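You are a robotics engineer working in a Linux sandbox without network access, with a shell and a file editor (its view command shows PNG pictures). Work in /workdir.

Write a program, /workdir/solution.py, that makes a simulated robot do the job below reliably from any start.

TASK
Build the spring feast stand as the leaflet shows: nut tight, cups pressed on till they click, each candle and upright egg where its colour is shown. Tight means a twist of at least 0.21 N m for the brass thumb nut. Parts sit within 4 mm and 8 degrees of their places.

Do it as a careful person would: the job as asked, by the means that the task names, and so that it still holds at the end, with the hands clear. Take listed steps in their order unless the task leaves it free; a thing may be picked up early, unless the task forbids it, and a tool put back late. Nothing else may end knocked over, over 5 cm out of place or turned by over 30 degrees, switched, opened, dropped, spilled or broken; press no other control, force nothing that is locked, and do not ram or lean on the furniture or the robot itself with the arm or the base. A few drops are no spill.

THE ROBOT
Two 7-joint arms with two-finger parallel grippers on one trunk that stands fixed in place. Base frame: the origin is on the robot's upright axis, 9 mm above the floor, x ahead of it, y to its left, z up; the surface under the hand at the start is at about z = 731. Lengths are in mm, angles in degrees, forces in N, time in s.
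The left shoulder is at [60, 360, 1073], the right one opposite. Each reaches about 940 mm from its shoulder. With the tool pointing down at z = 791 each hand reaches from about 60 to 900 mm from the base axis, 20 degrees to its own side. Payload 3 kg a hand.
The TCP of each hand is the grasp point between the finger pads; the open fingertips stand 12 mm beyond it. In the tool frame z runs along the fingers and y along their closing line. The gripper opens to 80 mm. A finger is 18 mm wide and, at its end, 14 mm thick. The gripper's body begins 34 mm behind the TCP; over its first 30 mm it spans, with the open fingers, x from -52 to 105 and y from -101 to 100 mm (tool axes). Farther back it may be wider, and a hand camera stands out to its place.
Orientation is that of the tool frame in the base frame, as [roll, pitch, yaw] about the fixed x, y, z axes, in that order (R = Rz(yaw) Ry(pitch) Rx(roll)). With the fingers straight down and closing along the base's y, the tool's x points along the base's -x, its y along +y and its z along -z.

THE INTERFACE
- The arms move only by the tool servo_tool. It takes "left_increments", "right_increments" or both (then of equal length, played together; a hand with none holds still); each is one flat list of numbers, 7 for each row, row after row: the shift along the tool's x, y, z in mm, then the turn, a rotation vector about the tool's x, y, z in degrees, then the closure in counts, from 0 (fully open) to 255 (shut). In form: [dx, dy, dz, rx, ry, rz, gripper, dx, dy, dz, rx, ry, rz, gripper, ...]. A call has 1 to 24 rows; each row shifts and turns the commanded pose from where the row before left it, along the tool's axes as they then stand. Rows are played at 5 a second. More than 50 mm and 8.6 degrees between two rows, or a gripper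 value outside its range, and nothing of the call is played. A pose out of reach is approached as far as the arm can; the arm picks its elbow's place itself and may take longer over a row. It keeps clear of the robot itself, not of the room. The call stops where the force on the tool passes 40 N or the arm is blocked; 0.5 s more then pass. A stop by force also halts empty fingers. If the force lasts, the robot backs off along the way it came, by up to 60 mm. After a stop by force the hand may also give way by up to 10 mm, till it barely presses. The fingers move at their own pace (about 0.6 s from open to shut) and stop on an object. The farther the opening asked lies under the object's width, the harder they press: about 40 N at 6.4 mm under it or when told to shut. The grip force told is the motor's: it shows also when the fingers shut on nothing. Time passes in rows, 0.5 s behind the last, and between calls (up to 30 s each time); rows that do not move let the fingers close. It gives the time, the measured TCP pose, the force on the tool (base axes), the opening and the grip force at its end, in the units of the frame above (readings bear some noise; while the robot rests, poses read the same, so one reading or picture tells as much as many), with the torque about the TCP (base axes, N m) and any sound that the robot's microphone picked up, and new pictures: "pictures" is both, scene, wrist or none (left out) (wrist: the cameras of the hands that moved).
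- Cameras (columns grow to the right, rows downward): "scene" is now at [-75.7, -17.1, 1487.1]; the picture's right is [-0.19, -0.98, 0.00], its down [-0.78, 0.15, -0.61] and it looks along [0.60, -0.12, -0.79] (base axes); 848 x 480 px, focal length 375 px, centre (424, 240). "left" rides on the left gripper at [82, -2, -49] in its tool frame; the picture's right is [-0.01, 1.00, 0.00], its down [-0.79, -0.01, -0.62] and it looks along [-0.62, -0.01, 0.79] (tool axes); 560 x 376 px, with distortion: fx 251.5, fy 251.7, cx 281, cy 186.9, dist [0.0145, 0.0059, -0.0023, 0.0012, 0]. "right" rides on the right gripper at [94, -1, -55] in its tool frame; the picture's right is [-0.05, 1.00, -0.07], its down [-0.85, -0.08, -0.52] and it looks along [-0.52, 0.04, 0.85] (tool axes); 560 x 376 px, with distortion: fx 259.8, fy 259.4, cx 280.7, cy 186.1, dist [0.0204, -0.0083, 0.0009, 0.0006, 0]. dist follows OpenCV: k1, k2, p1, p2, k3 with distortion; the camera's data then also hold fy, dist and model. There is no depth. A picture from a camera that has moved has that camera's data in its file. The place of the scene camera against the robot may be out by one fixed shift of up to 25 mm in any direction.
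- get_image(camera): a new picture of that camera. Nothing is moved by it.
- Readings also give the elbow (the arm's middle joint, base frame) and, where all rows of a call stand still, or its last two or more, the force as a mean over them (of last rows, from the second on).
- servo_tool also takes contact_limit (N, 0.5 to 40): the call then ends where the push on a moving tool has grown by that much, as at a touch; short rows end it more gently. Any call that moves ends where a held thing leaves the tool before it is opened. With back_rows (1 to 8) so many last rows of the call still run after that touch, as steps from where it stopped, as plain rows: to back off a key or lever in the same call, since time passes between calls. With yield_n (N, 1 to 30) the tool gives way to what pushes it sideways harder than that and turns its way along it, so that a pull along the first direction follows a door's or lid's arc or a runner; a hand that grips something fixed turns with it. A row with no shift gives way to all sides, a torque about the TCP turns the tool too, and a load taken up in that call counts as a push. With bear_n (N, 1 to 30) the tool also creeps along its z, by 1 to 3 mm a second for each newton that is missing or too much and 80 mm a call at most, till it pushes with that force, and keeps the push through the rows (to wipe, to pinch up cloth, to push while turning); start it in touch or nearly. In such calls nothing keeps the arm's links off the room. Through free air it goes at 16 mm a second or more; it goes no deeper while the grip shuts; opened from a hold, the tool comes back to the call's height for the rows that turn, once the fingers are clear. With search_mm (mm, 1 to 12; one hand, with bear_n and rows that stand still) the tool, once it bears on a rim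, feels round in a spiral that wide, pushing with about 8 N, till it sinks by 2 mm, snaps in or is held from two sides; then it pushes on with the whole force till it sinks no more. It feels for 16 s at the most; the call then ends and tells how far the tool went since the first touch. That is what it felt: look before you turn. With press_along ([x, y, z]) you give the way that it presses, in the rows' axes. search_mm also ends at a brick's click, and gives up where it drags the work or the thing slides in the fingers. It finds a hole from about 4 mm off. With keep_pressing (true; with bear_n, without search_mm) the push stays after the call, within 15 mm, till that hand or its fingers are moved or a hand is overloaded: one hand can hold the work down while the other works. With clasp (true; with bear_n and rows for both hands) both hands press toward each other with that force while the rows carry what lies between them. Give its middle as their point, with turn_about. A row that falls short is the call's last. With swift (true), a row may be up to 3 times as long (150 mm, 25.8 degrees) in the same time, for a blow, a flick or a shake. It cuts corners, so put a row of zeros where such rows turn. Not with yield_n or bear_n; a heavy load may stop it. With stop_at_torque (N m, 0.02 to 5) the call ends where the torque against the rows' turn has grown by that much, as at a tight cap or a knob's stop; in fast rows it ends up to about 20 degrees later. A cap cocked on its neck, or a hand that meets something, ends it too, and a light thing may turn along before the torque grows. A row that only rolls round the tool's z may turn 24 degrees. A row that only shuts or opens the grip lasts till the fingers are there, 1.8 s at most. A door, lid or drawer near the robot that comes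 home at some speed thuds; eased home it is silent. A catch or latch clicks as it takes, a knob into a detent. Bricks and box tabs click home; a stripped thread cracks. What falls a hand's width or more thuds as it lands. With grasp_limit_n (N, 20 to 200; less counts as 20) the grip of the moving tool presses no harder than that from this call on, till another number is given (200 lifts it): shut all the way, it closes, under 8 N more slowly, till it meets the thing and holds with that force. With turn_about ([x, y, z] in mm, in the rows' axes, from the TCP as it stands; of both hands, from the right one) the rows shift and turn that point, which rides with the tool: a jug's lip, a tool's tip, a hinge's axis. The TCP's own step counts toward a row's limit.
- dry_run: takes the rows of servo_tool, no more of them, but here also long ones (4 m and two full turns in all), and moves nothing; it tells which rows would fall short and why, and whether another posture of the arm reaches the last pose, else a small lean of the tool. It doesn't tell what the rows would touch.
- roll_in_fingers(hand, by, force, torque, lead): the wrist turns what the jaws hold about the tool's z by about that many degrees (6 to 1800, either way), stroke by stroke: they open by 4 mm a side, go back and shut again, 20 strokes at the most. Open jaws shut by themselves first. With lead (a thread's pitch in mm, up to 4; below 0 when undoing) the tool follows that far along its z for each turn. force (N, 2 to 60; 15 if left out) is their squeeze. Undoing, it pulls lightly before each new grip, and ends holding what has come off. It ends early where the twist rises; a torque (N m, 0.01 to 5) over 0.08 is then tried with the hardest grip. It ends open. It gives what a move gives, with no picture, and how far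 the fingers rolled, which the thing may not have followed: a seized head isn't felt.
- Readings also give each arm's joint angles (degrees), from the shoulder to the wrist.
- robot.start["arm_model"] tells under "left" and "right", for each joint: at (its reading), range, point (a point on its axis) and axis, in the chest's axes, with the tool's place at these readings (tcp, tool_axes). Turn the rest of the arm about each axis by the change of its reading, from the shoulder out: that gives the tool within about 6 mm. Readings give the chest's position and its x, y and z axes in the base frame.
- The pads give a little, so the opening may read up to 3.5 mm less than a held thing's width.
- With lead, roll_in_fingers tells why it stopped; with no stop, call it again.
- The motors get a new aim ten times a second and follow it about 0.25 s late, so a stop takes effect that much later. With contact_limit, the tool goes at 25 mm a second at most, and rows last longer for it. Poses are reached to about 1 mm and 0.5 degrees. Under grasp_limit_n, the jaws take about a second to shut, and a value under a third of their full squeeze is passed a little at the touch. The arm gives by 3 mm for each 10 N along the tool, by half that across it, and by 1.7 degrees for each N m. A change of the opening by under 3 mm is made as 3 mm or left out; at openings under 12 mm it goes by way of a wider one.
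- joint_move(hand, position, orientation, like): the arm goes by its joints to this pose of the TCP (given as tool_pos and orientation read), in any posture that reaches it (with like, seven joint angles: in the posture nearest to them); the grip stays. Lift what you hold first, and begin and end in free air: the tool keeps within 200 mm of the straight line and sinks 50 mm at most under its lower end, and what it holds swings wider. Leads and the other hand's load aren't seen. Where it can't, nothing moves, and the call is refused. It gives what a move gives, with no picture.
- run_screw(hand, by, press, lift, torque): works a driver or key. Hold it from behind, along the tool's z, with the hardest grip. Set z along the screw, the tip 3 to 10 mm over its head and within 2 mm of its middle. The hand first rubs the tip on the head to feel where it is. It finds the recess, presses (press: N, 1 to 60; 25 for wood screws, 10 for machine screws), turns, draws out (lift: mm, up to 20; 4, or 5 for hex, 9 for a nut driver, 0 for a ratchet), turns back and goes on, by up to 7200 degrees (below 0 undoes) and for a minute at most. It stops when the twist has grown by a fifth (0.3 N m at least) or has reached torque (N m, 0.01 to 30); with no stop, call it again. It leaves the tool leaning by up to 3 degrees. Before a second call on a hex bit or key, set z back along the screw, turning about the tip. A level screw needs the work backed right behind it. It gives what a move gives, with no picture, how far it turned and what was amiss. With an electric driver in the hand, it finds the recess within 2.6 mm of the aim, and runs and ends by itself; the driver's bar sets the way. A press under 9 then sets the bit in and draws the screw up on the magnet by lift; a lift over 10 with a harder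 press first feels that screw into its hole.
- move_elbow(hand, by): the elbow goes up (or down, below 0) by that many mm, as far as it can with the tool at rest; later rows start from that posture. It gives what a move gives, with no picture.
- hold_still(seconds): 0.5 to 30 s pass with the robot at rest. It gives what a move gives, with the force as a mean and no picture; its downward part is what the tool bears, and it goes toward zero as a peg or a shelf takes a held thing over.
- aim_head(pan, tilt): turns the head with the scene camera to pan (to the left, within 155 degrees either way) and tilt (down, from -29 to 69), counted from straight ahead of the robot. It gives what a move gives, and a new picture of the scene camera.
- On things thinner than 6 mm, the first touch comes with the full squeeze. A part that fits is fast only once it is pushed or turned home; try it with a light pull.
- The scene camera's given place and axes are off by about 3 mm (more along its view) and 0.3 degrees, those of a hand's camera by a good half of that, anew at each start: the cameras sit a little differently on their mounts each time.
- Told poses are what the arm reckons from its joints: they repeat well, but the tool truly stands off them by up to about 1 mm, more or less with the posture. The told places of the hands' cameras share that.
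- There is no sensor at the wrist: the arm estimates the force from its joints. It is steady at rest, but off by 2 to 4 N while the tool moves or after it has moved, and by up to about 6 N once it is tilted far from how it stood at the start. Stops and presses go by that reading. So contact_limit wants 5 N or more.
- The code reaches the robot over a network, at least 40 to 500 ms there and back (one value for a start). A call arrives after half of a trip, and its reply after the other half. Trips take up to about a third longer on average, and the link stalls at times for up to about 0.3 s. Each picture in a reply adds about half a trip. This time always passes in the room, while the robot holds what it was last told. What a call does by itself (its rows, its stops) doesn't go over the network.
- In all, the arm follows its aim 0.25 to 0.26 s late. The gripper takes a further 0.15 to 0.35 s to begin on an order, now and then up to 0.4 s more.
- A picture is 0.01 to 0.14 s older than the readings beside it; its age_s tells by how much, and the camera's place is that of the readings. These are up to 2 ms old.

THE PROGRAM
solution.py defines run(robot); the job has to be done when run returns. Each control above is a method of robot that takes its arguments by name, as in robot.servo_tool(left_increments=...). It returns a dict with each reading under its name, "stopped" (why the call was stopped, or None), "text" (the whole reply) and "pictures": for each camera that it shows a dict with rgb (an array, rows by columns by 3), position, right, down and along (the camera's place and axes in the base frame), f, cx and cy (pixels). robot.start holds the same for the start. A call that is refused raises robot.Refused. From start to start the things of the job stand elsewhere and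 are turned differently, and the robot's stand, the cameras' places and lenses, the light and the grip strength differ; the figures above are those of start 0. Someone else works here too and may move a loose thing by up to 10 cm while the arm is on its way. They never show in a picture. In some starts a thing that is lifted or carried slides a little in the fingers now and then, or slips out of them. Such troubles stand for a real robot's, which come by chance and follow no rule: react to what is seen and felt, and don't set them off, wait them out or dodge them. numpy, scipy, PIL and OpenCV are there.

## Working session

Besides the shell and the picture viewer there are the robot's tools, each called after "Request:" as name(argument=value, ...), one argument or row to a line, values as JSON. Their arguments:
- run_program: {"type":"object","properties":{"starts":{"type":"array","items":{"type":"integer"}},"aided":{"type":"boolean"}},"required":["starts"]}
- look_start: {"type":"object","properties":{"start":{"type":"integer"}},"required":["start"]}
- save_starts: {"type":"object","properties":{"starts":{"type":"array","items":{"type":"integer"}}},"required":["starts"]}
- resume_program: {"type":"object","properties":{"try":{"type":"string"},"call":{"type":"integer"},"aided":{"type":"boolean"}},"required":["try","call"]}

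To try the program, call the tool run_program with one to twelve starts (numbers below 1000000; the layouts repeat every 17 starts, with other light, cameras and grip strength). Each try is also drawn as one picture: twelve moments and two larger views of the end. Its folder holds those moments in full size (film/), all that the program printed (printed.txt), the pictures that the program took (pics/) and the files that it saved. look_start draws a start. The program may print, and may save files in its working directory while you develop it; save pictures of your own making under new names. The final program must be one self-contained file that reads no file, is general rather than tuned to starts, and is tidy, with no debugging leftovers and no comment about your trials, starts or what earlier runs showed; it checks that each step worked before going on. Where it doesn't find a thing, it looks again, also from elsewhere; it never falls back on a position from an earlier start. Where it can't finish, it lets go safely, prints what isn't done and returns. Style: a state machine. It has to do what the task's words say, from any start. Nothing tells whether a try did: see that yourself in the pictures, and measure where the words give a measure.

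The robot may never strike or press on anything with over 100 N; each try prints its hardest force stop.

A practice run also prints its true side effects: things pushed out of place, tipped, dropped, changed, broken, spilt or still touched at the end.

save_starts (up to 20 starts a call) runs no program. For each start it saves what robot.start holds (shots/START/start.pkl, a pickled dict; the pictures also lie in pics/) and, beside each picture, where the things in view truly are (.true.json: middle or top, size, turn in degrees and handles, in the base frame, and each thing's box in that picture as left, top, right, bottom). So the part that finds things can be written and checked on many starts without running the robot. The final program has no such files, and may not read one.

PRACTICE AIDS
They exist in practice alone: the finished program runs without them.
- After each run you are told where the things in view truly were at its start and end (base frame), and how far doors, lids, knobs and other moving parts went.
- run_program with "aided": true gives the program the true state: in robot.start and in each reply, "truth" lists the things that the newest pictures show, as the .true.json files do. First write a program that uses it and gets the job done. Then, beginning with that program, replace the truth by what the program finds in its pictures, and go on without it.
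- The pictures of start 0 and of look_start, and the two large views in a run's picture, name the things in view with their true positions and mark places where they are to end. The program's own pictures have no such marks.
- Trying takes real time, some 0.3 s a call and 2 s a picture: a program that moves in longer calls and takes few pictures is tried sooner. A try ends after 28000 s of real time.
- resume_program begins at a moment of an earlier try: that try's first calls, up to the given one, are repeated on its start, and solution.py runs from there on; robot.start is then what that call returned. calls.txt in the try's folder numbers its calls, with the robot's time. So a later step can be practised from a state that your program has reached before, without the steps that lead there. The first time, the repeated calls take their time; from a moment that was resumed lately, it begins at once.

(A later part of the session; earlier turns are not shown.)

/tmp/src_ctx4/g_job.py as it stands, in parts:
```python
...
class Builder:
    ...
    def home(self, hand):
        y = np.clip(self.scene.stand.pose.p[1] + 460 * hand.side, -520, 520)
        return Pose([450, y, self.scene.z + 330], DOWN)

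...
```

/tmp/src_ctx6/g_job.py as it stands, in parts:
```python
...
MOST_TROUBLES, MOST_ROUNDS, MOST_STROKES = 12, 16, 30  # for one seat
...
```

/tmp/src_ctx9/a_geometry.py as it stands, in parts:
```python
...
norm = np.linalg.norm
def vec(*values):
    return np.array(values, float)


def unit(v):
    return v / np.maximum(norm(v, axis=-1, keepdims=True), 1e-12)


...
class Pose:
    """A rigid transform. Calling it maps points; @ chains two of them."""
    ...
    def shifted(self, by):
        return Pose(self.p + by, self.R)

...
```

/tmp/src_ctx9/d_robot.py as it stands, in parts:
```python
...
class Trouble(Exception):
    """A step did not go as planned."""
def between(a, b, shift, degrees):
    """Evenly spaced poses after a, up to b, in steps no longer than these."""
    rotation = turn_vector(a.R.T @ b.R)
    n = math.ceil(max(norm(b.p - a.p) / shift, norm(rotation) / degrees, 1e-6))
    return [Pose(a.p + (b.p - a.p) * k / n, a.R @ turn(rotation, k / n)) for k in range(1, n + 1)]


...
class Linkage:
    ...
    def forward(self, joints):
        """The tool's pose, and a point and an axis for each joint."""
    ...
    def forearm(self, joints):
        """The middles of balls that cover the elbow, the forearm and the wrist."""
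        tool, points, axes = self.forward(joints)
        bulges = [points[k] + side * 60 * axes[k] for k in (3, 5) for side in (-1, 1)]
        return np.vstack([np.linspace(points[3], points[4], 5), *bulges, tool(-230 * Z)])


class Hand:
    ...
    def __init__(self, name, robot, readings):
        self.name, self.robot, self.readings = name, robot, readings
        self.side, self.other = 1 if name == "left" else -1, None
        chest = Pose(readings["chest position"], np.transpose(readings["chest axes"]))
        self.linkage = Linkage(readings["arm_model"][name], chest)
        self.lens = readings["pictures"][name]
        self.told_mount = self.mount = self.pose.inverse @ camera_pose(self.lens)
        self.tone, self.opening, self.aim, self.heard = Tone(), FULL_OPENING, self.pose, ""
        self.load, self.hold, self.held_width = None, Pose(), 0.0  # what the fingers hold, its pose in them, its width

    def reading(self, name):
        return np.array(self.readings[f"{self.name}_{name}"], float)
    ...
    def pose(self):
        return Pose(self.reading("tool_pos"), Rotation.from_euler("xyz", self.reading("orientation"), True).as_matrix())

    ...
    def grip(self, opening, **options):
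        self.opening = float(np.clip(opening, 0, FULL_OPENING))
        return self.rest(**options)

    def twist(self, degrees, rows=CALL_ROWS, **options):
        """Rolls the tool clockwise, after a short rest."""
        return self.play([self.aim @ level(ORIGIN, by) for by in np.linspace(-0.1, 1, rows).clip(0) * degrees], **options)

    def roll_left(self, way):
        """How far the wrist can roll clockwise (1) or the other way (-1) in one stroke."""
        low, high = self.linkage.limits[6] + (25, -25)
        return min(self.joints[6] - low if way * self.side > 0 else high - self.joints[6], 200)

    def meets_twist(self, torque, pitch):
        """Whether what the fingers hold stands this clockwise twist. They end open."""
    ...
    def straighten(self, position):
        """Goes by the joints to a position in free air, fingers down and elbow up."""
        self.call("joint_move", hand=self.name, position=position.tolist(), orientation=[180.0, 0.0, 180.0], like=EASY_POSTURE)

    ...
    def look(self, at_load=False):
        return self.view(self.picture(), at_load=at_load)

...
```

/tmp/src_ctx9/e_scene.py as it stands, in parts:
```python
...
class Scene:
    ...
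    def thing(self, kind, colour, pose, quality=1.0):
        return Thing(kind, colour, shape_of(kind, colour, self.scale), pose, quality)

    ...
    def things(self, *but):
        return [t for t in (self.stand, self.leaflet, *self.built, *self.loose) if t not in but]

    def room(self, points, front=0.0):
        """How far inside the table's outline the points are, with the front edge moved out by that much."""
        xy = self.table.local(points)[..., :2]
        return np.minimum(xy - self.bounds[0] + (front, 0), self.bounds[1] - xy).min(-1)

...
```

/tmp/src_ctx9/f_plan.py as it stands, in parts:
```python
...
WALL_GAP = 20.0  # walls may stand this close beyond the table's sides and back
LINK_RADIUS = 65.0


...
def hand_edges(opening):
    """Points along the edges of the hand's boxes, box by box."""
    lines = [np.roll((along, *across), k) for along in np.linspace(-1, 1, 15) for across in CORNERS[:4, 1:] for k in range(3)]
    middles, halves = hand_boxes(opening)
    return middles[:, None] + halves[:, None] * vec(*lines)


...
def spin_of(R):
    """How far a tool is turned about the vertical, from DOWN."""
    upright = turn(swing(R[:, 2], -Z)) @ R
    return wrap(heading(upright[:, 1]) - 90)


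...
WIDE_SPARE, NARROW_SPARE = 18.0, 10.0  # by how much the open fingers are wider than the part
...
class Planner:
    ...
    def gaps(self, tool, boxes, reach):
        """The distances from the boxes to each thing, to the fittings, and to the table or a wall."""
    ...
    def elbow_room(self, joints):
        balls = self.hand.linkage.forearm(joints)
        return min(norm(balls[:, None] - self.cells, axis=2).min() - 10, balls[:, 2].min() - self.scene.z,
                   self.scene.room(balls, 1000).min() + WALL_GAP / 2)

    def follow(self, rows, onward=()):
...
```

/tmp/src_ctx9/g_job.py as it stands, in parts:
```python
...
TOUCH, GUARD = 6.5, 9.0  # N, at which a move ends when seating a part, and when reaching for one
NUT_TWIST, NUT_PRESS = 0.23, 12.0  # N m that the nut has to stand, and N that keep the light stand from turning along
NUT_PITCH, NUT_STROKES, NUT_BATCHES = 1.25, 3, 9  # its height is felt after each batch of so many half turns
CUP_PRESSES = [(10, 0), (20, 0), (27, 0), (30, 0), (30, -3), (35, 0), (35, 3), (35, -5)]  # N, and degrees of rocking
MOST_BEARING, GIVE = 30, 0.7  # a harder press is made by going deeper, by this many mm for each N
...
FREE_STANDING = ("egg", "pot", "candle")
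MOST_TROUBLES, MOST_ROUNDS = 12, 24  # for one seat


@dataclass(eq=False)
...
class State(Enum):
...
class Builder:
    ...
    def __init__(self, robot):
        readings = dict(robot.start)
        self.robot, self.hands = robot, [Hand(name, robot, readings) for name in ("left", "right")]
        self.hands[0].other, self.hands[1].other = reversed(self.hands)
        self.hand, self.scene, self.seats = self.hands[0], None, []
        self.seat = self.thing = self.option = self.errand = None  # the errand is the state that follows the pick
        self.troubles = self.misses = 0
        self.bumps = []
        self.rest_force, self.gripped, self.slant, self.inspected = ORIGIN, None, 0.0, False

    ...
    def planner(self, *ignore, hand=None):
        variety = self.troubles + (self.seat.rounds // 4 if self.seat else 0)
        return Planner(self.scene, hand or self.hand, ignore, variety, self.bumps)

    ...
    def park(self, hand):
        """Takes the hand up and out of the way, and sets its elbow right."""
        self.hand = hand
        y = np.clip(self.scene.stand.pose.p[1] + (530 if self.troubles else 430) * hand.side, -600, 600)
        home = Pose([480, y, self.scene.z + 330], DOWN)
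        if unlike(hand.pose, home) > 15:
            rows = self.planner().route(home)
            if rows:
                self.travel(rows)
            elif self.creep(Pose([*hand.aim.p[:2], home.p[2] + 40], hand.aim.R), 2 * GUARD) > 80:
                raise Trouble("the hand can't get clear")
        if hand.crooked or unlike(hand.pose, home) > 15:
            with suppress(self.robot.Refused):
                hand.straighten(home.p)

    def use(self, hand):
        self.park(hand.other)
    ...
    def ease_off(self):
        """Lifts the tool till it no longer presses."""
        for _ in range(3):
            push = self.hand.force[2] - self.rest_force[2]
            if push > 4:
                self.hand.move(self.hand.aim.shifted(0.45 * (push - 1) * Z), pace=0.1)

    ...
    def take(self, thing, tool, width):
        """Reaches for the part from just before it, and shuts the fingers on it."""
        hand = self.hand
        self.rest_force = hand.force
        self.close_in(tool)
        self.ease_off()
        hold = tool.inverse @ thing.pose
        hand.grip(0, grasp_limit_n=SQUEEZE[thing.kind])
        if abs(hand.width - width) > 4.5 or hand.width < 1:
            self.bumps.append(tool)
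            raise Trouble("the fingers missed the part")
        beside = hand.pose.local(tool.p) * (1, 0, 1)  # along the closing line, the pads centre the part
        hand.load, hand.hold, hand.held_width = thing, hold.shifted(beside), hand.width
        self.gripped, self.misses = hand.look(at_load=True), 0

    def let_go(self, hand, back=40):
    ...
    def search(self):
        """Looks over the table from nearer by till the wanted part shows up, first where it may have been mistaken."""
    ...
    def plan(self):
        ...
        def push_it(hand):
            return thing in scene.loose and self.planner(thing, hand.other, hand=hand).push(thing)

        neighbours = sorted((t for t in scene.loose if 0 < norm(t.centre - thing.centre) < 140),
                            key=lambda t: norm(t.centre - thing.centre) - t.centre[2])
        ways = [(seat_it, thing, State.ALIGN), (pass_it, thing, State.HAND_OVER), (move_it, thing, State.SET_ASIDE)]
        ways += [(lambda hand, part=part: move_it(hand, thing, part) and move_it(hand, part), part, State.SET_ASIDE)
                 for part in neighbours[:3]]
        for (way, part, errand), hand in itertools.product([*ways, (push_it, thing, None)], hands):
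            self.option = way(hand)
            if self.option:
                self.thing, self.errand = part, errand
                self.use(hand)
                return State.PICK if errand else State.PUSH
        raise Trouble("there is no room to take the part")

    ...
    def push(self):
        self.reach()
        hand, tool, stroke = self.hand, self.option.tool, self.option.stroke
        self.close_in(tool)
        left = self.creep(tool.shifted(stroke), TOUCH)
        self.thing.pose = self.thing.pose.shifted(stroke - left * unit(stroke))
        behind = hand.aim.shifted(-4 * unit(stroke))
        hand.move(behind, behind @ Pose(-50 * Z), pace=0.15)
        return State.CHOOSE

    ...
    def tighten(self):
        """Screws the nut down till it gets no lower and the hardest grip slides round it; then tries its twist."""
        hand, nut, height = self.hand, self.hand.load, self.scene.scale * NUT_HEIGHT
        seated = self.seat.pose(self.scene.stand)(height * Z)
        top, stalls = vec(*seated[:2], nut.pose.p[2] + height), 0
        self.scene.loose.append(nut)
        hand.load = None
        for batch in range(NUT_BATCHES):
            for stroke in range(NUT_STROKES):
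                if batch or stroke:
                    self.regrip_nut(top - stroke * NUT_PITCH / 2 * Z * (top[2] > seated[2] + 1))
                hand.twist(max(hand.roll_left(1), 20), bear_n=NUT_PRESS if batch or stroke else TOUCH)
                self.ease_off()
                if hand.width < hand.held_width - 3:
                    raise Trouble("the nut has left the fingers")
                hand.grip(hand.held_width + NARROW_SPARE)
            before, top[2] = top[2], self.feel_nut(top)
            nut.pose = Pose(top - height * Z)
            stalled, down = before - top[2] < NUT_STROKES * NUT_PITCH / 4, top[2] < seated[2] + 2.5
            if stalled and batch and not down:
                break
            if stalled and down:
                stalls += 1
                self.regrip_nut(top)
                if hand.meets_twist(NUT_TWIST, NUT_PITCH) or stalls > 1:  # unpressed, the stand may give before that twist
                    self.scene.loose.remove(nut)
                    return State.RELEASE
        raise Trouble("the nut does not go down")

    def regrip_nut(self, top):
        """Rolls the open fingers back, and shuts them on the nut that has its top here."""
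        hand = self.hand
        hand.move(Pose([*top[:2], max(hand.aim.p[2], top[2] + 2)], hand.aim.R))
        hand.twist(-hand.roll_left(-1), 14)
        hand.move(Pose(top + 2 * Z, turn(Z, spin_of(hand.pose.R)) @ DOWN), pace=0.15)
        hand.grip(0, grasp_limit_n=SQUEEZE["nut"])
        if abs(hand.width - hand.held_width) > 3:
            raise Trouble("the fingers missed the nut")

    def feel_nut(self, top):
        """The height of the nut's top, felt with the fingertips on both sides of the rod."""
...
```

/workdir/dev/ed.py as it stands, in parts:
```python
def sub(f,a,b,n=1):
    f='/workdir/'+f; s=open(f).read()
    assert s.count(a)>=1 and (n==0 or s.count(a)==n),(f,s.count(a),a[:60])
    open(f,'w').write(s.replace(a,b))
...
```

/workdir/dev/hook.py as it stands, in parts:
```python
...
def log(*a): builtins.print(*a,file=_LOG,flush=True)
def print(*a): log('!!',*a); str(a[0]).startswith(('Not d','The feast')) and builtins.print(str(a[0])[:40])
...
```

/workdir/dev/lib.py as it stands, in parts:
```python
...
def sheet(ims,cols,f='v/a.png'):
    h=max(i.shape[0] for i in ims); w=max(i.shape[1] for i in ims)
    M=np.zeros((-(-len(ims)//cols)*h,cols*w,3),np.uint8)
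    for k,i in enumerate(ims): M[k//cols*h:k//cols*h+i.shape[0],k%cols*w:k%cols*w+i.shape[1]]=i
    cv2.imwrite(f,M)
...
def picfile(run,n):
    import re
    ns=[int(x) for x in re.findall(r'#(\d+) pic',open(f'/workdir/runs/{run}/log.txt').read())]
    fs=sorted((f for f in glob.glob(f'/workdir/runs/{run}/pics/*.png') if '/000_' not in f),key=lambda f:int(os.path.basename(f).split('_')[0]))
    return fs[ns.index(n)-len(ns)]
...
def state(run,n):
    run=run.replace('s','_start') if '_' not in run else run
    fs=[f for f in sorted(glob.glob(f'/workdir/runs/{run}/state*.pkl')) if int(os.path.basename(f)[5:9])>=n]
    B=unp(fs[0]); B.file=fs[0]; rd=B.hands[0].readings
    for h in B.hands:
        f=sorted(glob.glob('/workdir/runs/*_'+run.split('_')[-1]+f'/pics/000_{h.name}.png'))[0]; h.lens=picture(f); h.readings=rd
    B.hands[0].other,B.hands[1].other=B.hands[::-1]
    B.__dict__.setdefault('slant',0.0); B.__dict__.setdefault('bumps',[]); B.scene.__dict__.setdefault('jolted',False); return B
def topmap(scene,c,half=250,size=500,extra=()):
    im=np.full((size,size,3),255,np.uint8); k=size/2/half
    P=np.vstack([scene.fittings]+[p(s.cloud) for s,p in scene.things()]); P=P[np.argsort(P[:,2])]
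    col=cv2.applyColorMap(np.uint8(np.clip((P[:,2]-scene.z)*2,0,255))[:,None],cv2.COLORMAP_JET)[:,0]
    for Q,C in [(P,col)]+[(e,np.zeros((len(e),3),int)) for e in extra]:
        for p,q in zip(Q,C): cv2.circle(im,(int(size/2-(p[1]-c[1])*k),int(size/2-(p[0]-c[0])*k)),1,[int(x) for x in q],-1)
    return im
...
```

```bash
cd /workdir && sed -n 520,530p runs/038_start96/log.txt | cut -c1-220; grep -E "^(329|330|331)\b" runs/038_start96/calls.txt | cut -c1-600; cat > /tmp/t1.py <<'E'
exec(open('/workdir/dev/lib.py').read())
B=state('038s96',329); print(B.file)
h=B.hand; pl=B.planner(B.thing)
g=pl.gaps(h.pose,pl.boxes,30)
T=B.scene.things(B.thing)
for k,x in enumerate(g):
    if x<30: print(k, (str(T[k]),T[k].centre, T[k].pose.tilt) if k<len(T) else len(g)-k, x)
print(h.pose.p, spin_of(h.pose.R), B.option.tool.p, B.scene.z)
cv2.imwrite('/tmp/m.png',topmap(B.scene,h.pose.p,170,376,[h.pose(hand_edges(47).reshape(-1,3))]))
im=[cv2.imread(picfile('038_start96',n))[::-1,::-1] for n in (323,328)]
sheet(im+[cv2.imread('/tmp/m.png')],3)
E
python3 /tmp/t1.py
```

```text
   #327 l servo 4 (599.8 261.5 782.9) F(-1 -1 0) M 0.01 w 46.6 j3 42 j7 -89 
   #328 pic
  fit61 r16 [328] d (-0.1 -0.5 -0.0) rot (0.2 -0.1 -0.6) sup 0.92 len 274
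   #329 l servo 10 contac=9.0 (600.2 262.4 763.0) F(-2 1 0) M -0.19 w 46.6 j3 40 j7 -88 {'stopped': 'stopped in row 10 (left hand): the force on the to'}
!! pick (nut): the hand met something on its way to the part
RECOVER nut #329 t815
   #330 l servo 1 (600.2 262.2 763.4) F(-1 -0 0) M -0.12 w 46.6 j3 40 j7 -88 {'stopped': 'stopped in row 1 (left hand): the force on the too'}
   #331 l servo 19 contac=18.0 (600.1 262.2 808.9) F(1 1 -1) M -0.2 w 46.6 j3 45 j7 -92 
   #332 l servo 24 (517.9 54.8 1044.1) F(0 0 -1) M -0.07 w 46.6 j3 36 j7 65 
   #333 pic
   #334 l servo 16 (458.5 248.6 1010.4) F(-0 0 -1) M -0.12 w 46.6 j3 0 j7 -67 
329 618.2 s servo_tool
330 619.1 s servo_tool
331 623.5 s servo_tool
/workdir/runs/038_start96/state0329_recover.pkl
0 ('stand', array([529.56, 125.58, 809.01]), 0.0012991197782153492) 13.752124786376953
2 ('red egg', array([595.85, 180.82, 774.95]), 0.5497040519506722) 26.100034713745117
9 ('arm', array([534.36, 183.85, 844.53]), 2.592983904325763) 9.9852294921875
11 ('dish', array([529.47, 126.07, 860.5 ]), 0.48029621623301494) 10.640196800231934
24 2 1.8889760971069336
25 1 9.797384481447352
[600.2 262.4 763. ] -132.29999999989906 [599.69 262.24 758.78] 743.3022502568964Traceback (most recent call last):
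  File "/tmp/t1.py", line 10, in <module>
    im=[cv2.imread(picfile('038_start96',n))[::-1,::-1] for n in (323,328)]
                   ~~~~~~~^^^^^^^^^^^^^^^^^
  File "<string>", line 51, in picfile
ValueError: 323 is not in list
```

View /workdir/v/a.png

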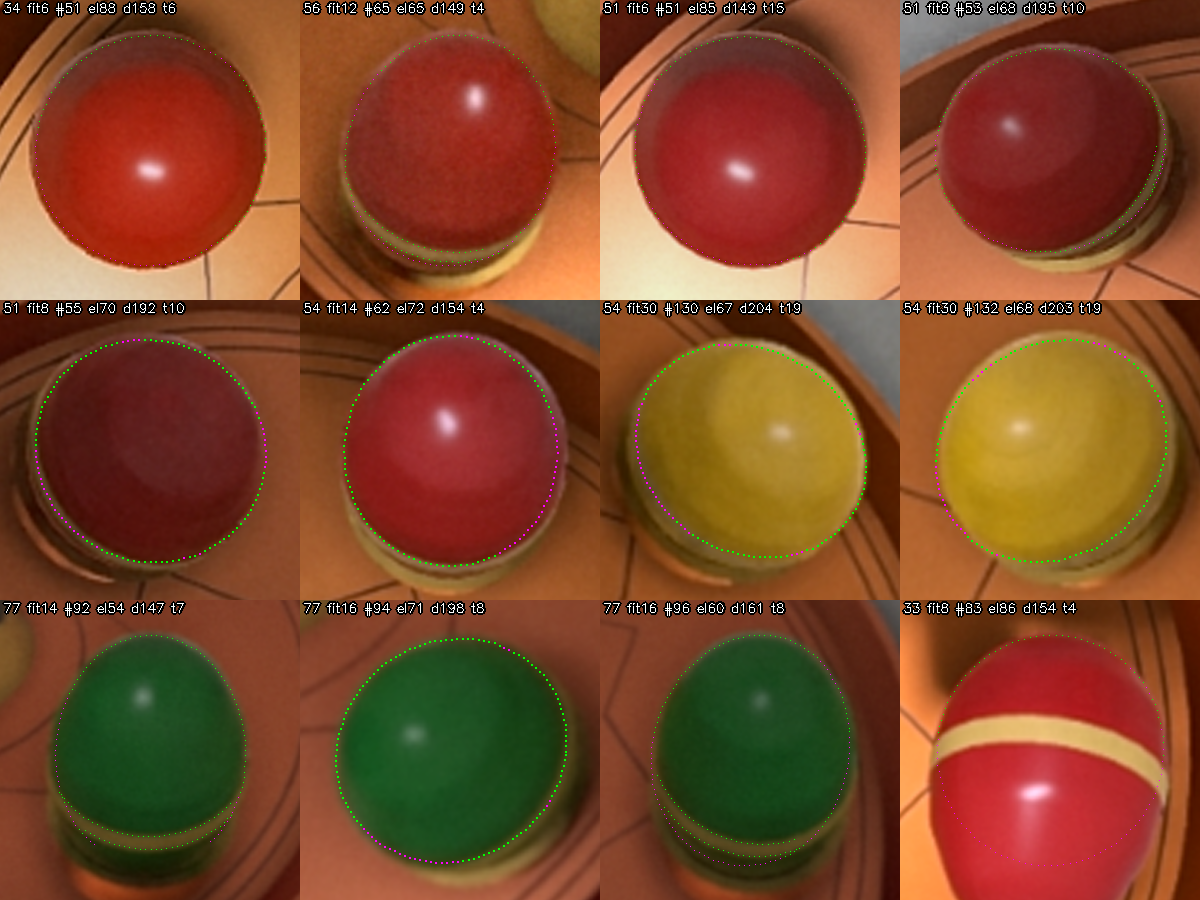

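```bash
cd /workdir && grep -o "#3[0-3][0-9] pic" runs/038_start96/log.txt | tr '\n' ' '; sed -i 's/(323,328)/(324,328)/' /tmp/t1.py; python3 /tmp/t1.py | tail -1; grep -i "force" runs/038_start96/*.txt | grep -v log.txt | head -3
```

```text
#301 pic #303 pic #306 pic #311 pic #313 pic #316 pic #322 pic #324 pic #328 pic #333 pic #335 pic #337 pic #339 pic [600.2 262.4 763. ] -132.29999999989906 [599.69 262.24 758.78] 743.3022502568964
```

View /workdir/v/a.png

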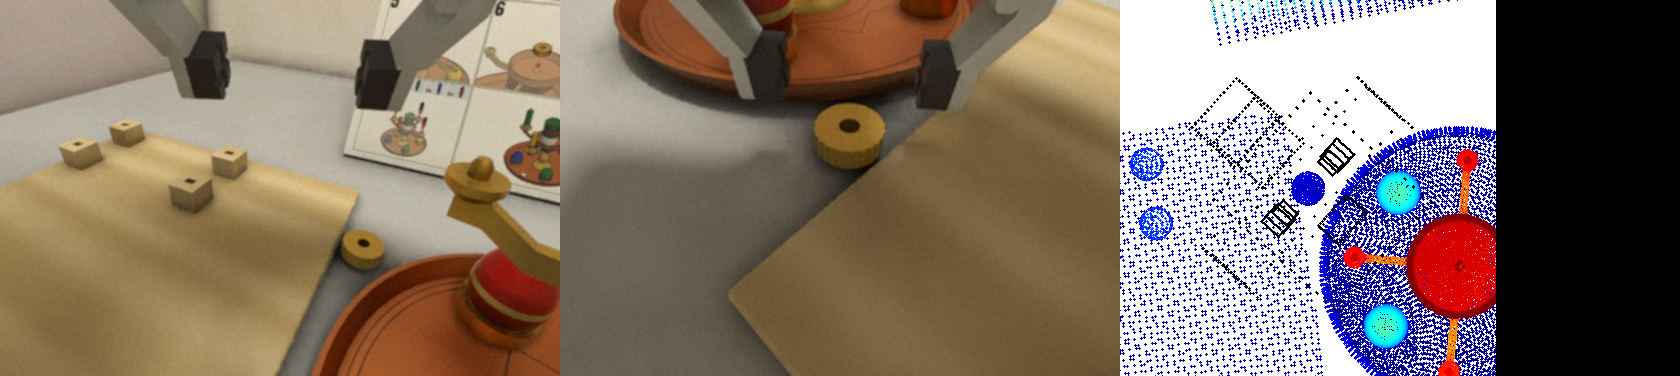

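```bash
cd /workdir && cat > /tmp/t1.py <<'E'
exec(open('/workdir/dev/lib.py').read())
def arm(h,j):
    _,p,_=h.linkage.forward(j); return np.vstack([np.linspace(p[0],p[3],5),h.linkage.forearm(j)])
for run,n,k,j in (('038s88',476,0,[50,29,25,106,-53,69,-47]),('032s49',583,1,[46,28,15,71,-14,72,32]),('037s67',84,1,[50,24,16,81,-47,96,-63])):
    B=state(run,n); h=B.hands[k]; o=h.other; print(B.file,o.joints,o.pose.p,h.joints)
    a=h.linkage.forearm(vec(*j)); b=arm(o,o.joints); D=norm(a[:,None]-b,axis=2); i=np.unravel_index(D.argmin(),D.shape); print(D.min(),i,a[i[0]],b[i[1]])
# hand-overs that worked
for f in sorted(glob.glob('/workdir/runs/03[2-8]*/log.txt')):
    L=open(f).read().split('\n'); import re
    for k,l in enumerate(L):
        if l.startswith('HAND_OVER'):
            nx=next(x for x in L[k+1:] if re.match('[A-Z!]',x))
            if nx.startswith('ALIGN'):
                n=int(re.search(r'#(\d+)',nx).group(1)); B=state(f.split('/')[-2],n); a,b=(arm(h,h.joints) for h in B.hands); print(f.split('/')[-2],nx,norm(a[:,None]-b,axis=2).min())
E
python3 /tmp/t1.py
```

```text
/workdir/runs/038_start88/state0476_recover.pkl [-32.2 -14.1   6.5 134.7   1.6  59.3 -26.3] [ 478.8 -559.8 1067.5] [ 49.8  29.   24.7 106.4 -53.   68.7 -47.5]
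192.9000173578832 (np.int64(9), np.int64(0)) [ 216.89 -251.07 1100.26] [  60.04 -359.98 1072.9 ]
/workdir/runs/032_start49/state0584_align.pkl [-20.9 -19.    4.6 138.9   1.8  60.  -17.4] [ 480.4  480.3 1071. ] [ 46.1  28.4  14.9  70.3 -13.8  71.7  31.6]
202.73439554831947 (np.int64(9), np.int64(12)) [ 435.49  222.12 1378.66] [ 414.69  397.01 1278.25]
/workdir/runs/037_start67/state0086_align.pkl [  2.2 -20.8 -10.8 142.   -4.7  58.6  -5.3] [ 479.8  428.5 1060.1] [ 49.7  24.1  15.5  80.5 -46.8  96.7 -62.8]
120.00191839461493 (np.int64(9), np.int64(12)) [ 366.06  249.89 1303.53] [ 397.71  359.57 1266.53]
032_start60 ALIGN arm #295 t834 339.30716399797956
032_start65 ALIGN arm #323 t814 339.86052596477845
035_start69 ALIGN pot #702 t2403 362.61890620401726
035_start70 ALIGN pot #639 t1953 320.3956930215686
035_start77 ALIGN arm #351 t947 352.0148958430331
035_start90 ALIGN pot #615 t1968 267.5127358423185
038_start100 ALIGN nut #408 t1153 529.3316794976229
038_start100 ALIGN nut #471 t1339 511.32675222546646
038_start86 ALIGN pot #778 t2869 293.6611890156088
038_start87 ALIGN pot #583 t1881 348.69431488812074
```

```bash
cd /workdir && cat > /tmp/e1.py <<'E'
exec(open('/workdir/dev/ed.py').read())
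sub('src/f_plan.py','LINK_RADIUS = 65.0\n','LINK_RADIUS, ARMS_APART = 65.0, 210.0  # the robot stops where the middles of its arms come nearer\n')
sub('src/f_plan.py','''        balls = self.hand.linkage.forearm(joints)
        return min(norm(balls[:, None] - self.cells, axis=2).min() - 10, balls[:, 2].min() - self.scene.z,
                   self.scene.room(balls, 1000).min() + WALL_GAP / 2)
''','''        balls, other = self.hand.linkage.forearm(joints), self.hand.other
        other_arm = np.vstack([other.linkage.points[0], *(() if other.load else other.parked)])
        return min(norm(balls[:, None] - self.cells, axis=2).min() - 10, balls[:, 2].min() - self.scene.z,
                   self.scene.room(balls, 1000).min() + WALL_GAP / 2,
                   norm(balls[:, None] - other_arm, axis=2).min() - ARMS_APART + LINK_RADIUS)
''')
sub('src/d_robot.py','''its pose in them, its width
''','''its pose in them, its width
        self.parked = ()  # points along the forearm, as it stands while the other hand works
''')
sub('src/g_job.py','''                hand.straighten(home.p)
''','''                hand.straighten(home.p)
        hand.parked = hand.linkage.forearm(hand.joints)
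''')
sub('src/g_job.py','''        self.bumps = []
        self.rest_force''','''        self.bumps, self.tried = [], []  # poses that the tool did not get to; errands begun since the last grasp or push
        self.rest_force''')
sub('src/g_job.py','''        self.gripped, self.misses = hand.look(at_load=True), 0
''','''        self.gripped, self.misses, self.tried = hand.look(at_load=True), 0, []
''')
sub('src/g_job.py','''        for (way, part, errand), hand in itertools.product([*ways, (push_it, thing, None)], hands):
            self.option = way(hand)
            if self.option:
                self.thing, self.errand = part, errand
''','''        attempts = [(*way, hand) for way in [*ways, (push_it, thing, None)] for hand in hands]
        for way, part, errand, hand in sorted(attempts, key=lambda attempt: self.tried.count(attempt[2:]) // MOST_ALIKE):
            self.option = way(hand)
            if self.option:
                self.thing, self.errand = part, errand
                self.tried.append((errand, hand))
''')
sub('src/g_job.py','''        self.thing.pose = self.thing.pose.shifted(stroke - left * unit(stroke))
''','''        self.thing.pose, self.tried = self.thing.pose.shifted(stroke - left * unit(stroke)), []
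''')
sub('src/g_job.py','''MOST_TROUBLES, MOST_ROUNDS = 12, 24  # for one seat
''','''MOST_TROUBLES, MOST_ROUNDS = 12, 24  # for one seat
MOST_ALIKE = 3  # after so many tries in one way, the other ways go first
''')
sub('src/g_job.py','''NUT_PITCH, NUT_STROKES, NUT_BATCHES = 1.25, 3, 9  # its height is felt after each batch of so many half turns
''','''NUT_PITCH, MOST_STROKES = 1.25, 27  # a stroke is a good half turn
''')
between('src/g_job.py','''        top, stalls = vec(*seated[:2]''','''    def regrip_nut''','''        top = vec(*seated[:2], nut.pose.p[2] + height)
        felt, stalls = {0: top[2]}, 0  # the height of its top after so many strokes
        self.scene.loose.append(nut)
        hand.load = None
        for strokes in range(1, MOST_STROKES):
            hand.twist(max(hand.roll_left(1), 20), bear_n=NUT_PRESS if strokes > 1 else TOUCH)
            self.ease_off()
            if hand.width < hand.held_width - 3:
                raise Trouble("the nut has left the fingers")
            hand.grip(hand.held_width + NARROW_SPARE)
            top[2] -= NUT_PITCH / 2
            stalled = False
            if strokes % 3 == 0 or top[2] < seated[2] + 1.5:
                top[2] = felt[strokes] = self.feel_nut(top)
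                since = max((k for k in felt if 0 < k <= strokes - 2), default=0)
                stalled = since and felt[since] - top[2] < (strokes - since) * NUT_PITCH / 4
            nut.pose = Pose(top - height * Z)
            if stalled and top[2] > seated[2] + 2.5:
                break
            self.regrip_nut(top)
            stalls = stalls + 1 if stalled else 0
            if stalled:
                if hand.meets_twist(NUT_TWIST, NUT_PITCH) or stalls > 1:  # unpressed, the stand may give before that twist
                    self.scene.loose.remove(nut)
                    return State.RELEASE
                self.regrip_nut(top)
        raise Trouble("the nut does not go down")

''')
E
cat dev/ed.py; python3 /tmp/e1.py; grep -n "def tighten" -A48 src/g_job.py
```

```text
def sub(f,a,b,n=1):
    f='/workdir/'+f; s=open(f).read()
    assert s.count(a)>=1 and (n==0 or s.count(a)==n),(f,s.count(a),a[:60])
    open(f,'w').write(s.replace(a,b))
def between(f,a,b,new):
    """replace from the start of a up to the start of b"""
    f='/workdir/'+f; s=open(f).read(); i=s.index(a); j=s.index(b,i+1) if b else len(s)
    open(f,'w').write(s[:i]+new+s[j:])
554:    def tighten(self):
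555-        """Screws the nut down till it gets no lower and the hardest grip slides round it; then tries its twist."""
556-        hand, nut, height = self.hand, self.hand.load, self.scene.scale * NUT_HEIGHT
557-        seated = self.seat.pose(self.scene.stand)(height * Z)
558-        top = vec(*seated[:2], nut.pose.p[2] + height)
559-        felt, stalls = {0: top[2]}, 0  # the height of its top after so many strokes
560-        self.scene.loose.append(nut)
561-        hand.load = None
562-        for strokes in range(1, MOST_STROKES):
563-            hand.twist(max(hand.roll_left(1), 20), bear_n=NUT_PRESS if strokes > 1 else TOUCH)
564-            self.ease_off()
565-            if hand.width < hand.held_width - 3:
566-                raise Trouble("the nut has left the fingers")
567-            hand.grip(hand.held_width + NARROW_SPARE)
568-            top[2] -= NUT_PITCH / 2
569-            stalled = False
570-            if strokes % 3 == 0 or top[2] < seated[2] + 1.5:
571-                top[2] = felt[strokes] = self.feel_nut(top)
572-                since = max((k for k in felt if 0 < k <= strokes - 2), default=0)
573-                stalled = since and felt[since] - top[2] < (strokes - since) * NUT_PITCH / 4
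574-            nut.pose = Pose(top - height * Z)
575-            if stalled and top[2] > seated[2] + 2.5:
576-                break
577-            self.regrip_nut(top)
578-            stalls = stalls + 1 if stalled else 0
579-            if stalled:
580-                if hand.meets_twist(NUT_TWIST, NUT_PITCH) or stalls > 1:  # unpressed, the stand may give before that twist
581-                    self.scene.loose.remove(nut)
582-                    return State.RELEASE
583-                self.regrip_nut(top)
584-        raise Trouble("the nut does not go down")
585-
586-    def regrip_nut(self, top):
587-        """Rolls the open fingers back, and shuts them on the nut that has its top here."""
588-        hand = self.hand
589-        hand.move(Pose([*top[:2], max(hand.aim.p[2], top[2] + 2)], hand.aim.R))
590-        hand.twist(-hand.roll_left(-1), 14)
591-        hand.move(Pose(top + 2 * Z, turn(Z, spin_of(hand.pose.R)) @ DOWN), pace=0.15)
592-        hand.grip(0, grasp_limit_n=SQUEEZE["nut"])
593-        if abs(hand.width - hand.held_width) > 3:
594-            raise Trouble("the fingers missed the nut")
595-
596-    def feel_nut(self, top):
597-        """The height of the nut's top, felt with the fingertips on both sides of the rod."""
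598-        hand = self.hand
599-        hand.move(Pose(top + (FINGERTIP + 3) * Z, turn(Z, spin_of(hand.pose.R)) @ DOWN), pace=0.15)
600-        hand.grip(NUT_RADIUS)
601-        hand.play(between(hand.aim, hand.aim.shifted(-9 * Z), 0.6, 2.0), contact_limit=TOUCH)
602-        hand.rest(8, bear_n=TOUCH)
```

```bash
cd /workdir && for f in runs/03[2-8]*/log.txt; do grep "twist top" $f | awk '{printf "%s ",$6} END{print ""}'; done | awk 'NF>2' | python3 -c "
import sys,numpy as np
free=[];st=[]
for l in sys.stdin:
    v=np.array(l.split(),float); print(v)
    for a,b in zip(v,v[1:]):
        if b>v.min()+0.7: free.append(a-b)
        elif a<v.min()+0.45: st.append(a-b)
print(np.sort(free).round(1),np.std(free),np.sort(st).round(1))"
```

```text
[7.14 4.74 2.94 1.34 1.34 1.54]
[ 5.71  3.51  1.71 -0.09 -0.19]
[5.36 3.46 1.66 0.36 0.06 0.36]
[ 5.1  3.3  1.1 -0.9 -0.7 -0.8]
[4.55 2.45 0.55 0.45 0.55]
[ 4.28  2.38  0.68 -0.52 -0.72 -0.72]
[ 6.3  4.2  2.1  0.4 -0.3]
[ 4.48  2.48  0.78 -0.22 -0.32 -0.52]
[5.66 3.76 1.56 1.56]
[ 5.95  3.85  1.85 -0.35 -0.25 -0.25]
[ 3.66  1.56 -0.24 -1.14 -1.34]
[ 3.96  2.26  0.16 -0.04 -0.24]
[6.72 4.72 3.02 0.82 0.32 0.22]
[ 5.43  3.33  1.43 -0.87 -0.87]
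[ 5.2  3.2  1.4 -0.  -0.4 -0.6]
[4.54 2.74 0.74 0.34 0.34]
[ 4.73  2.93  0.93 -0.47 -0.37]
[ 5.72  3.72  1.62 -0.48 -0.58 -0.68]
[ 4.61  2.71  0.91 -0.29 -0.09]
[ 5.12  3.02  1.12 -0.78 -0.98 -1.08]
[ 4.76  3.06  1.06 -0.34 -0.54]
[4.26 2.26 0.16 0.06]
[ 3.4  1.6 -0.4 -0.4]
[ 5.17  3.17  1.07 -0.83 -1.03 -0.93]
[ 2.49  0.49 -1.61 -1.41 -1.71]
[ 5.96  3.86  1.76 -0.44 -0.94]
[ 4.41  2.31  0.51 -0.89 -0.89]
[ 4.8  3.   0.6 -0.5 -0.4 -0.4]
[1.7 1.7 1.7 1.7 1.7 1.7 1.8 1.8 1.8 1.8 1.8 1.8 1.8 1.8 1.8 1.8 1.8 1.8
 1.9 1.9 1.9 1.9 1.9 1.9 2.  2.  2.  2.  2.  2.  2.  2.  2.  2.  2.1 2.1
 2.1 2.1 2.1 2.1 2.1 2.1 2.1 2.1 2.1 2.1 2.2 2.2 2.4 2.4] 0.17232527382830407 [-0.3 -0.2 -0.2 -0.2 -0.2 -0.1 -0.1 -0.1 -0.1 -0.1  0.   0.   0.   0.
  0.   0.   0.   0.   0.   0.1  0.1  0.1  0.1  0.1  0.1  0.1  0.1  0.1
  0.2  0.2  0.2  0.2  0.2  0.2  0.2  0.2  0.2  0.3  0.3  0.4]
```

```bash
cd /workdir && python3 - <<'E'
exec(open('/workdir/dev/ed.py').read())
for f in ('dev/hook.py','dev/lib.py'):
    sub(f,"B.__dict__.setdefault('bumps',[]);","B.__dict__.setdefault('bumps',[]); B.__dict__.setdefault('tried',[]); [h.__dict__.setdefault('parked',()) for h in B.hands];")
sub('src/g_job.py','''        felt, stalls = {0: top[2]}, 0  # the height of its top after so many strokes
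''','''        felt, stalls = {}, 0  # the height of its top after so many strokes
''')
sub('src/g_job.py','''if 0 < k <= strokes - 2), default=0)''','''if k <= strokes - 2), default=0)''')
E
./mk "RESUME='/workdir/runs/038_start88/state0526_plan.pkl'; STOP=lambda s,n: n=='locate' and s.seat.kind=='pot'"
```

```text
(no output)
```

Request:
resume_program(
  try="038_start88",
  call=526,
  aided=true,
)

```text
start 88: the program ran to its end; ended at 1228 s after 89 calls; force stops 0; side effects: none; picture: runs/039_start88/film.png
truly, at the start (base frame, mm): copper feast stand middle [470.0, -133.0, 798.0], turned -107.0 degrees; walnut hub block middle [429.0, 153.0, 753.0], turned -158.0 degrees; copper top dish middle [471.0, 271.0, 757.0], turned 96.0 degrees; ribboned wheat pot middle [427.0, 55.0, 786.0], turned 79.0 degrees; brass candle arm middle [733.0, 247.0, 748.0], turned 35.0 degrees; red feast candle middle [575.0, -409.0, 785.0], turned -95.0 degrees; red wooden egg middle [305.0, -443.0, 760.0], turned -35.0 degrees; brass candle arm middle [491.0, 129.0, 757.0], turned -68.0 degrees; blue feast candle middle [594.0, -369.0, 785.0], turned 149.0 degrees; blue wooden egg middle [304.0, -234.0, 760.0], turned 156.0 degrees; brass candle arm middle [610.0, 279.0, 757.0], turned -122.0 degrees; green feast candle middle [563.0, -564.0, 785.0], turned 108.0 degrees; green wooden egg middle [493.0, -419.0, 771.0], turned 71.0 degrees; brass candle arm middle [543.0, 27.0, 748.0], turned 15.0 degrees; yellow feast candle middle [562.0, -480.0, 785.0], turned 129.0 degrees; yellow wooden egg middle [482.0, -484.0, 771.0], turned 55.0 degrees
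truly, at the end (base frame, mm): copper feast stand middle [471.0, -131.0, 798.0], turned -107.0 degrees; walnut hub block middle [471.0, -131.0, 827.0], turned 163.0 degrees; copper top dish middle [472.0, -131.0, 850.0], turned 72.0 degrees; ribboned wheat pot middle [427.0, 55.0, 786.0], turned 79.0 degrees; brass candle arm middle [454.0, -186.0, 835.0], turned -107.0 degrees; red feast candle middle [574.0, -408.0, 785.0], turned -95.0 degrees; red wooden egg middle [545.0, -93.0, 767.0], turned -42.0 degrees; brass candle arm middle [525.0, -148.0, 835.0], turned -17.0 degrees; blue feast candle middle [594.0, -369.0, 785.0], turned 149.0 degrees; green feast candle middle [563.0, -564.0, 785.0], turned 108.0 degrees; green wooden egg middle [397.0, -170.0, 767.0], turned 110.0 degrees; brass candle arm middle [416.0, -114.0, 835.0], turned 163.0 degrees; yellow feast candle middle [562.0, -480.0, 785.0], turned 129.0 degrees; yellow wooden egg middle [510.0, -205.0, 767.0], turned 138.0 degrees; brass thumb nut middle [471.0, -131.0, 857.0], turned -91.0 degrees; brass candle cup middle [381.0, -104.0, 860.0], turned -96.0 degrees
Not done: pot, blue candle, green candle
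```

```bash
cd /workdir && grep -E "^!!|^  = |^[A-Z_]+ " runs/039_start88/log.txt | grep -vE "CHOOSE|RECOVER" | cut -c1-160; grep -nE "^!!|^  = cup|^SEARCH|^LOCATE cup" runs/038_start86/log.txt | cut -c1-140
```

```text
PLAN cup #526 t1240
  = cup (336.9 -308.1 752.2) tilt 47.8 q 0.85  | SET_ASIDE cost 134 lean 43 spin -13
PICK cup #526 t1253
SET_ASIDE cup #533 t1271
LOCATE cup #539 t1290
PLAN cup #543 t1298
  = cup (731.2 -488.0 749.3) tilt 114.1 q 0.77  | HAND_OVER cost 63 lean 36 spin -57
PICK cup #543 t1300
HAND_OVER cup #550 t1315
!! hand_over (cup): the hand fell short of its goal
HAND_OVER cup #555 t1331
!! hand_over (cup): no free way for the hand
SET_ASIDE cup #556 t1352
LOCATE cup #562 t1390
PLAN cup #568 t1401
  = cup (726.2 -487.9 750.8) tilt 177.2 q 0.85  | HAND_OVER cost 10 lean 3 spin 3
PICK cup #568 t1402
HAND_OVER cup #575 t1413
ALIGN cup #594 t1466
INSERT cup #603 t1497
PRESS cup #606 t1508
RELEASE cup #611 t1532
VERIFY cup #614 t1540
!! Not done: pot, blue candle, green candle, yellow candle, red candle
168:!! locate (yellow egg): the part is not where it was
172:SEARCH yellow egg #118 t460
684:LOCATE cup #495 t1763
690:!! locate (cup): the part can't be made out
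694:LOCATE cup #501 t1793
701:  = cup (309.2 -117.6 748.1) tilt 0.0 q 0.55  | ALIGN cost 44 lean 0 spin 82
739:LOCATE cup #530 t1924
745:!! locate (cup): the part can't be made out
749:LOCATE cup #536 t1955
755:!! locate (cup): the part can't be made out
759:LOCATE cup #542 t1979
764:!! locate (cup): the part is not where it was
769:LOCATE cup #548 t1996
775:  = cup (420.9 -492.7 748.2) tilt 0.0 q 0.49  | ALIGN cost 28 lean 0 spin -2
813:LOCATE cup #576 t2112
819:!! locate (cup): the part can't be made out
823:SEARCH cup #582 t2132
835:LOCATE cup #592 t2164
840:!! locate (cup): the part can't be made out
844:SEARCH cup #597 t2184
850:LOCATE cup #601 t2196
856:  = cup (485.2 -427.6 756.8) tilt 0.0 q 0.45 err(0.2 0.4 -0.2) tilt 0/0 dyaw 0 | ALIGN cost 52 lean 0 spin 18
899:SEARCH cup #632 t2311
927:LOCATE cup #658 t2394
933:!! locate (cup): the part is not where it was
937:SEARCH cup #664 t2418
959:LOCATE cup #684 t2475
964:!! locate (cup): the part can't be made out
968:SEARCH cup #689 t2497
974:LOCATE cup #693 t2509
980:  = cup (274.3 -232.2 748.2) tilt 0.0 q 0.59 err(0.3 -0.2 0.2) tilt 0/0 dyaw 0 | SET_ASIDE cost 54 lean 30 spin -108
1000:LOCATE cup #710 t2576
1006:  = cup (709.3 -413.4 748.2) tilt 0.0 q 0.56  | ALIGN cost 5 lean 0 spin 22
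1338:!! The feast stand is built.
```

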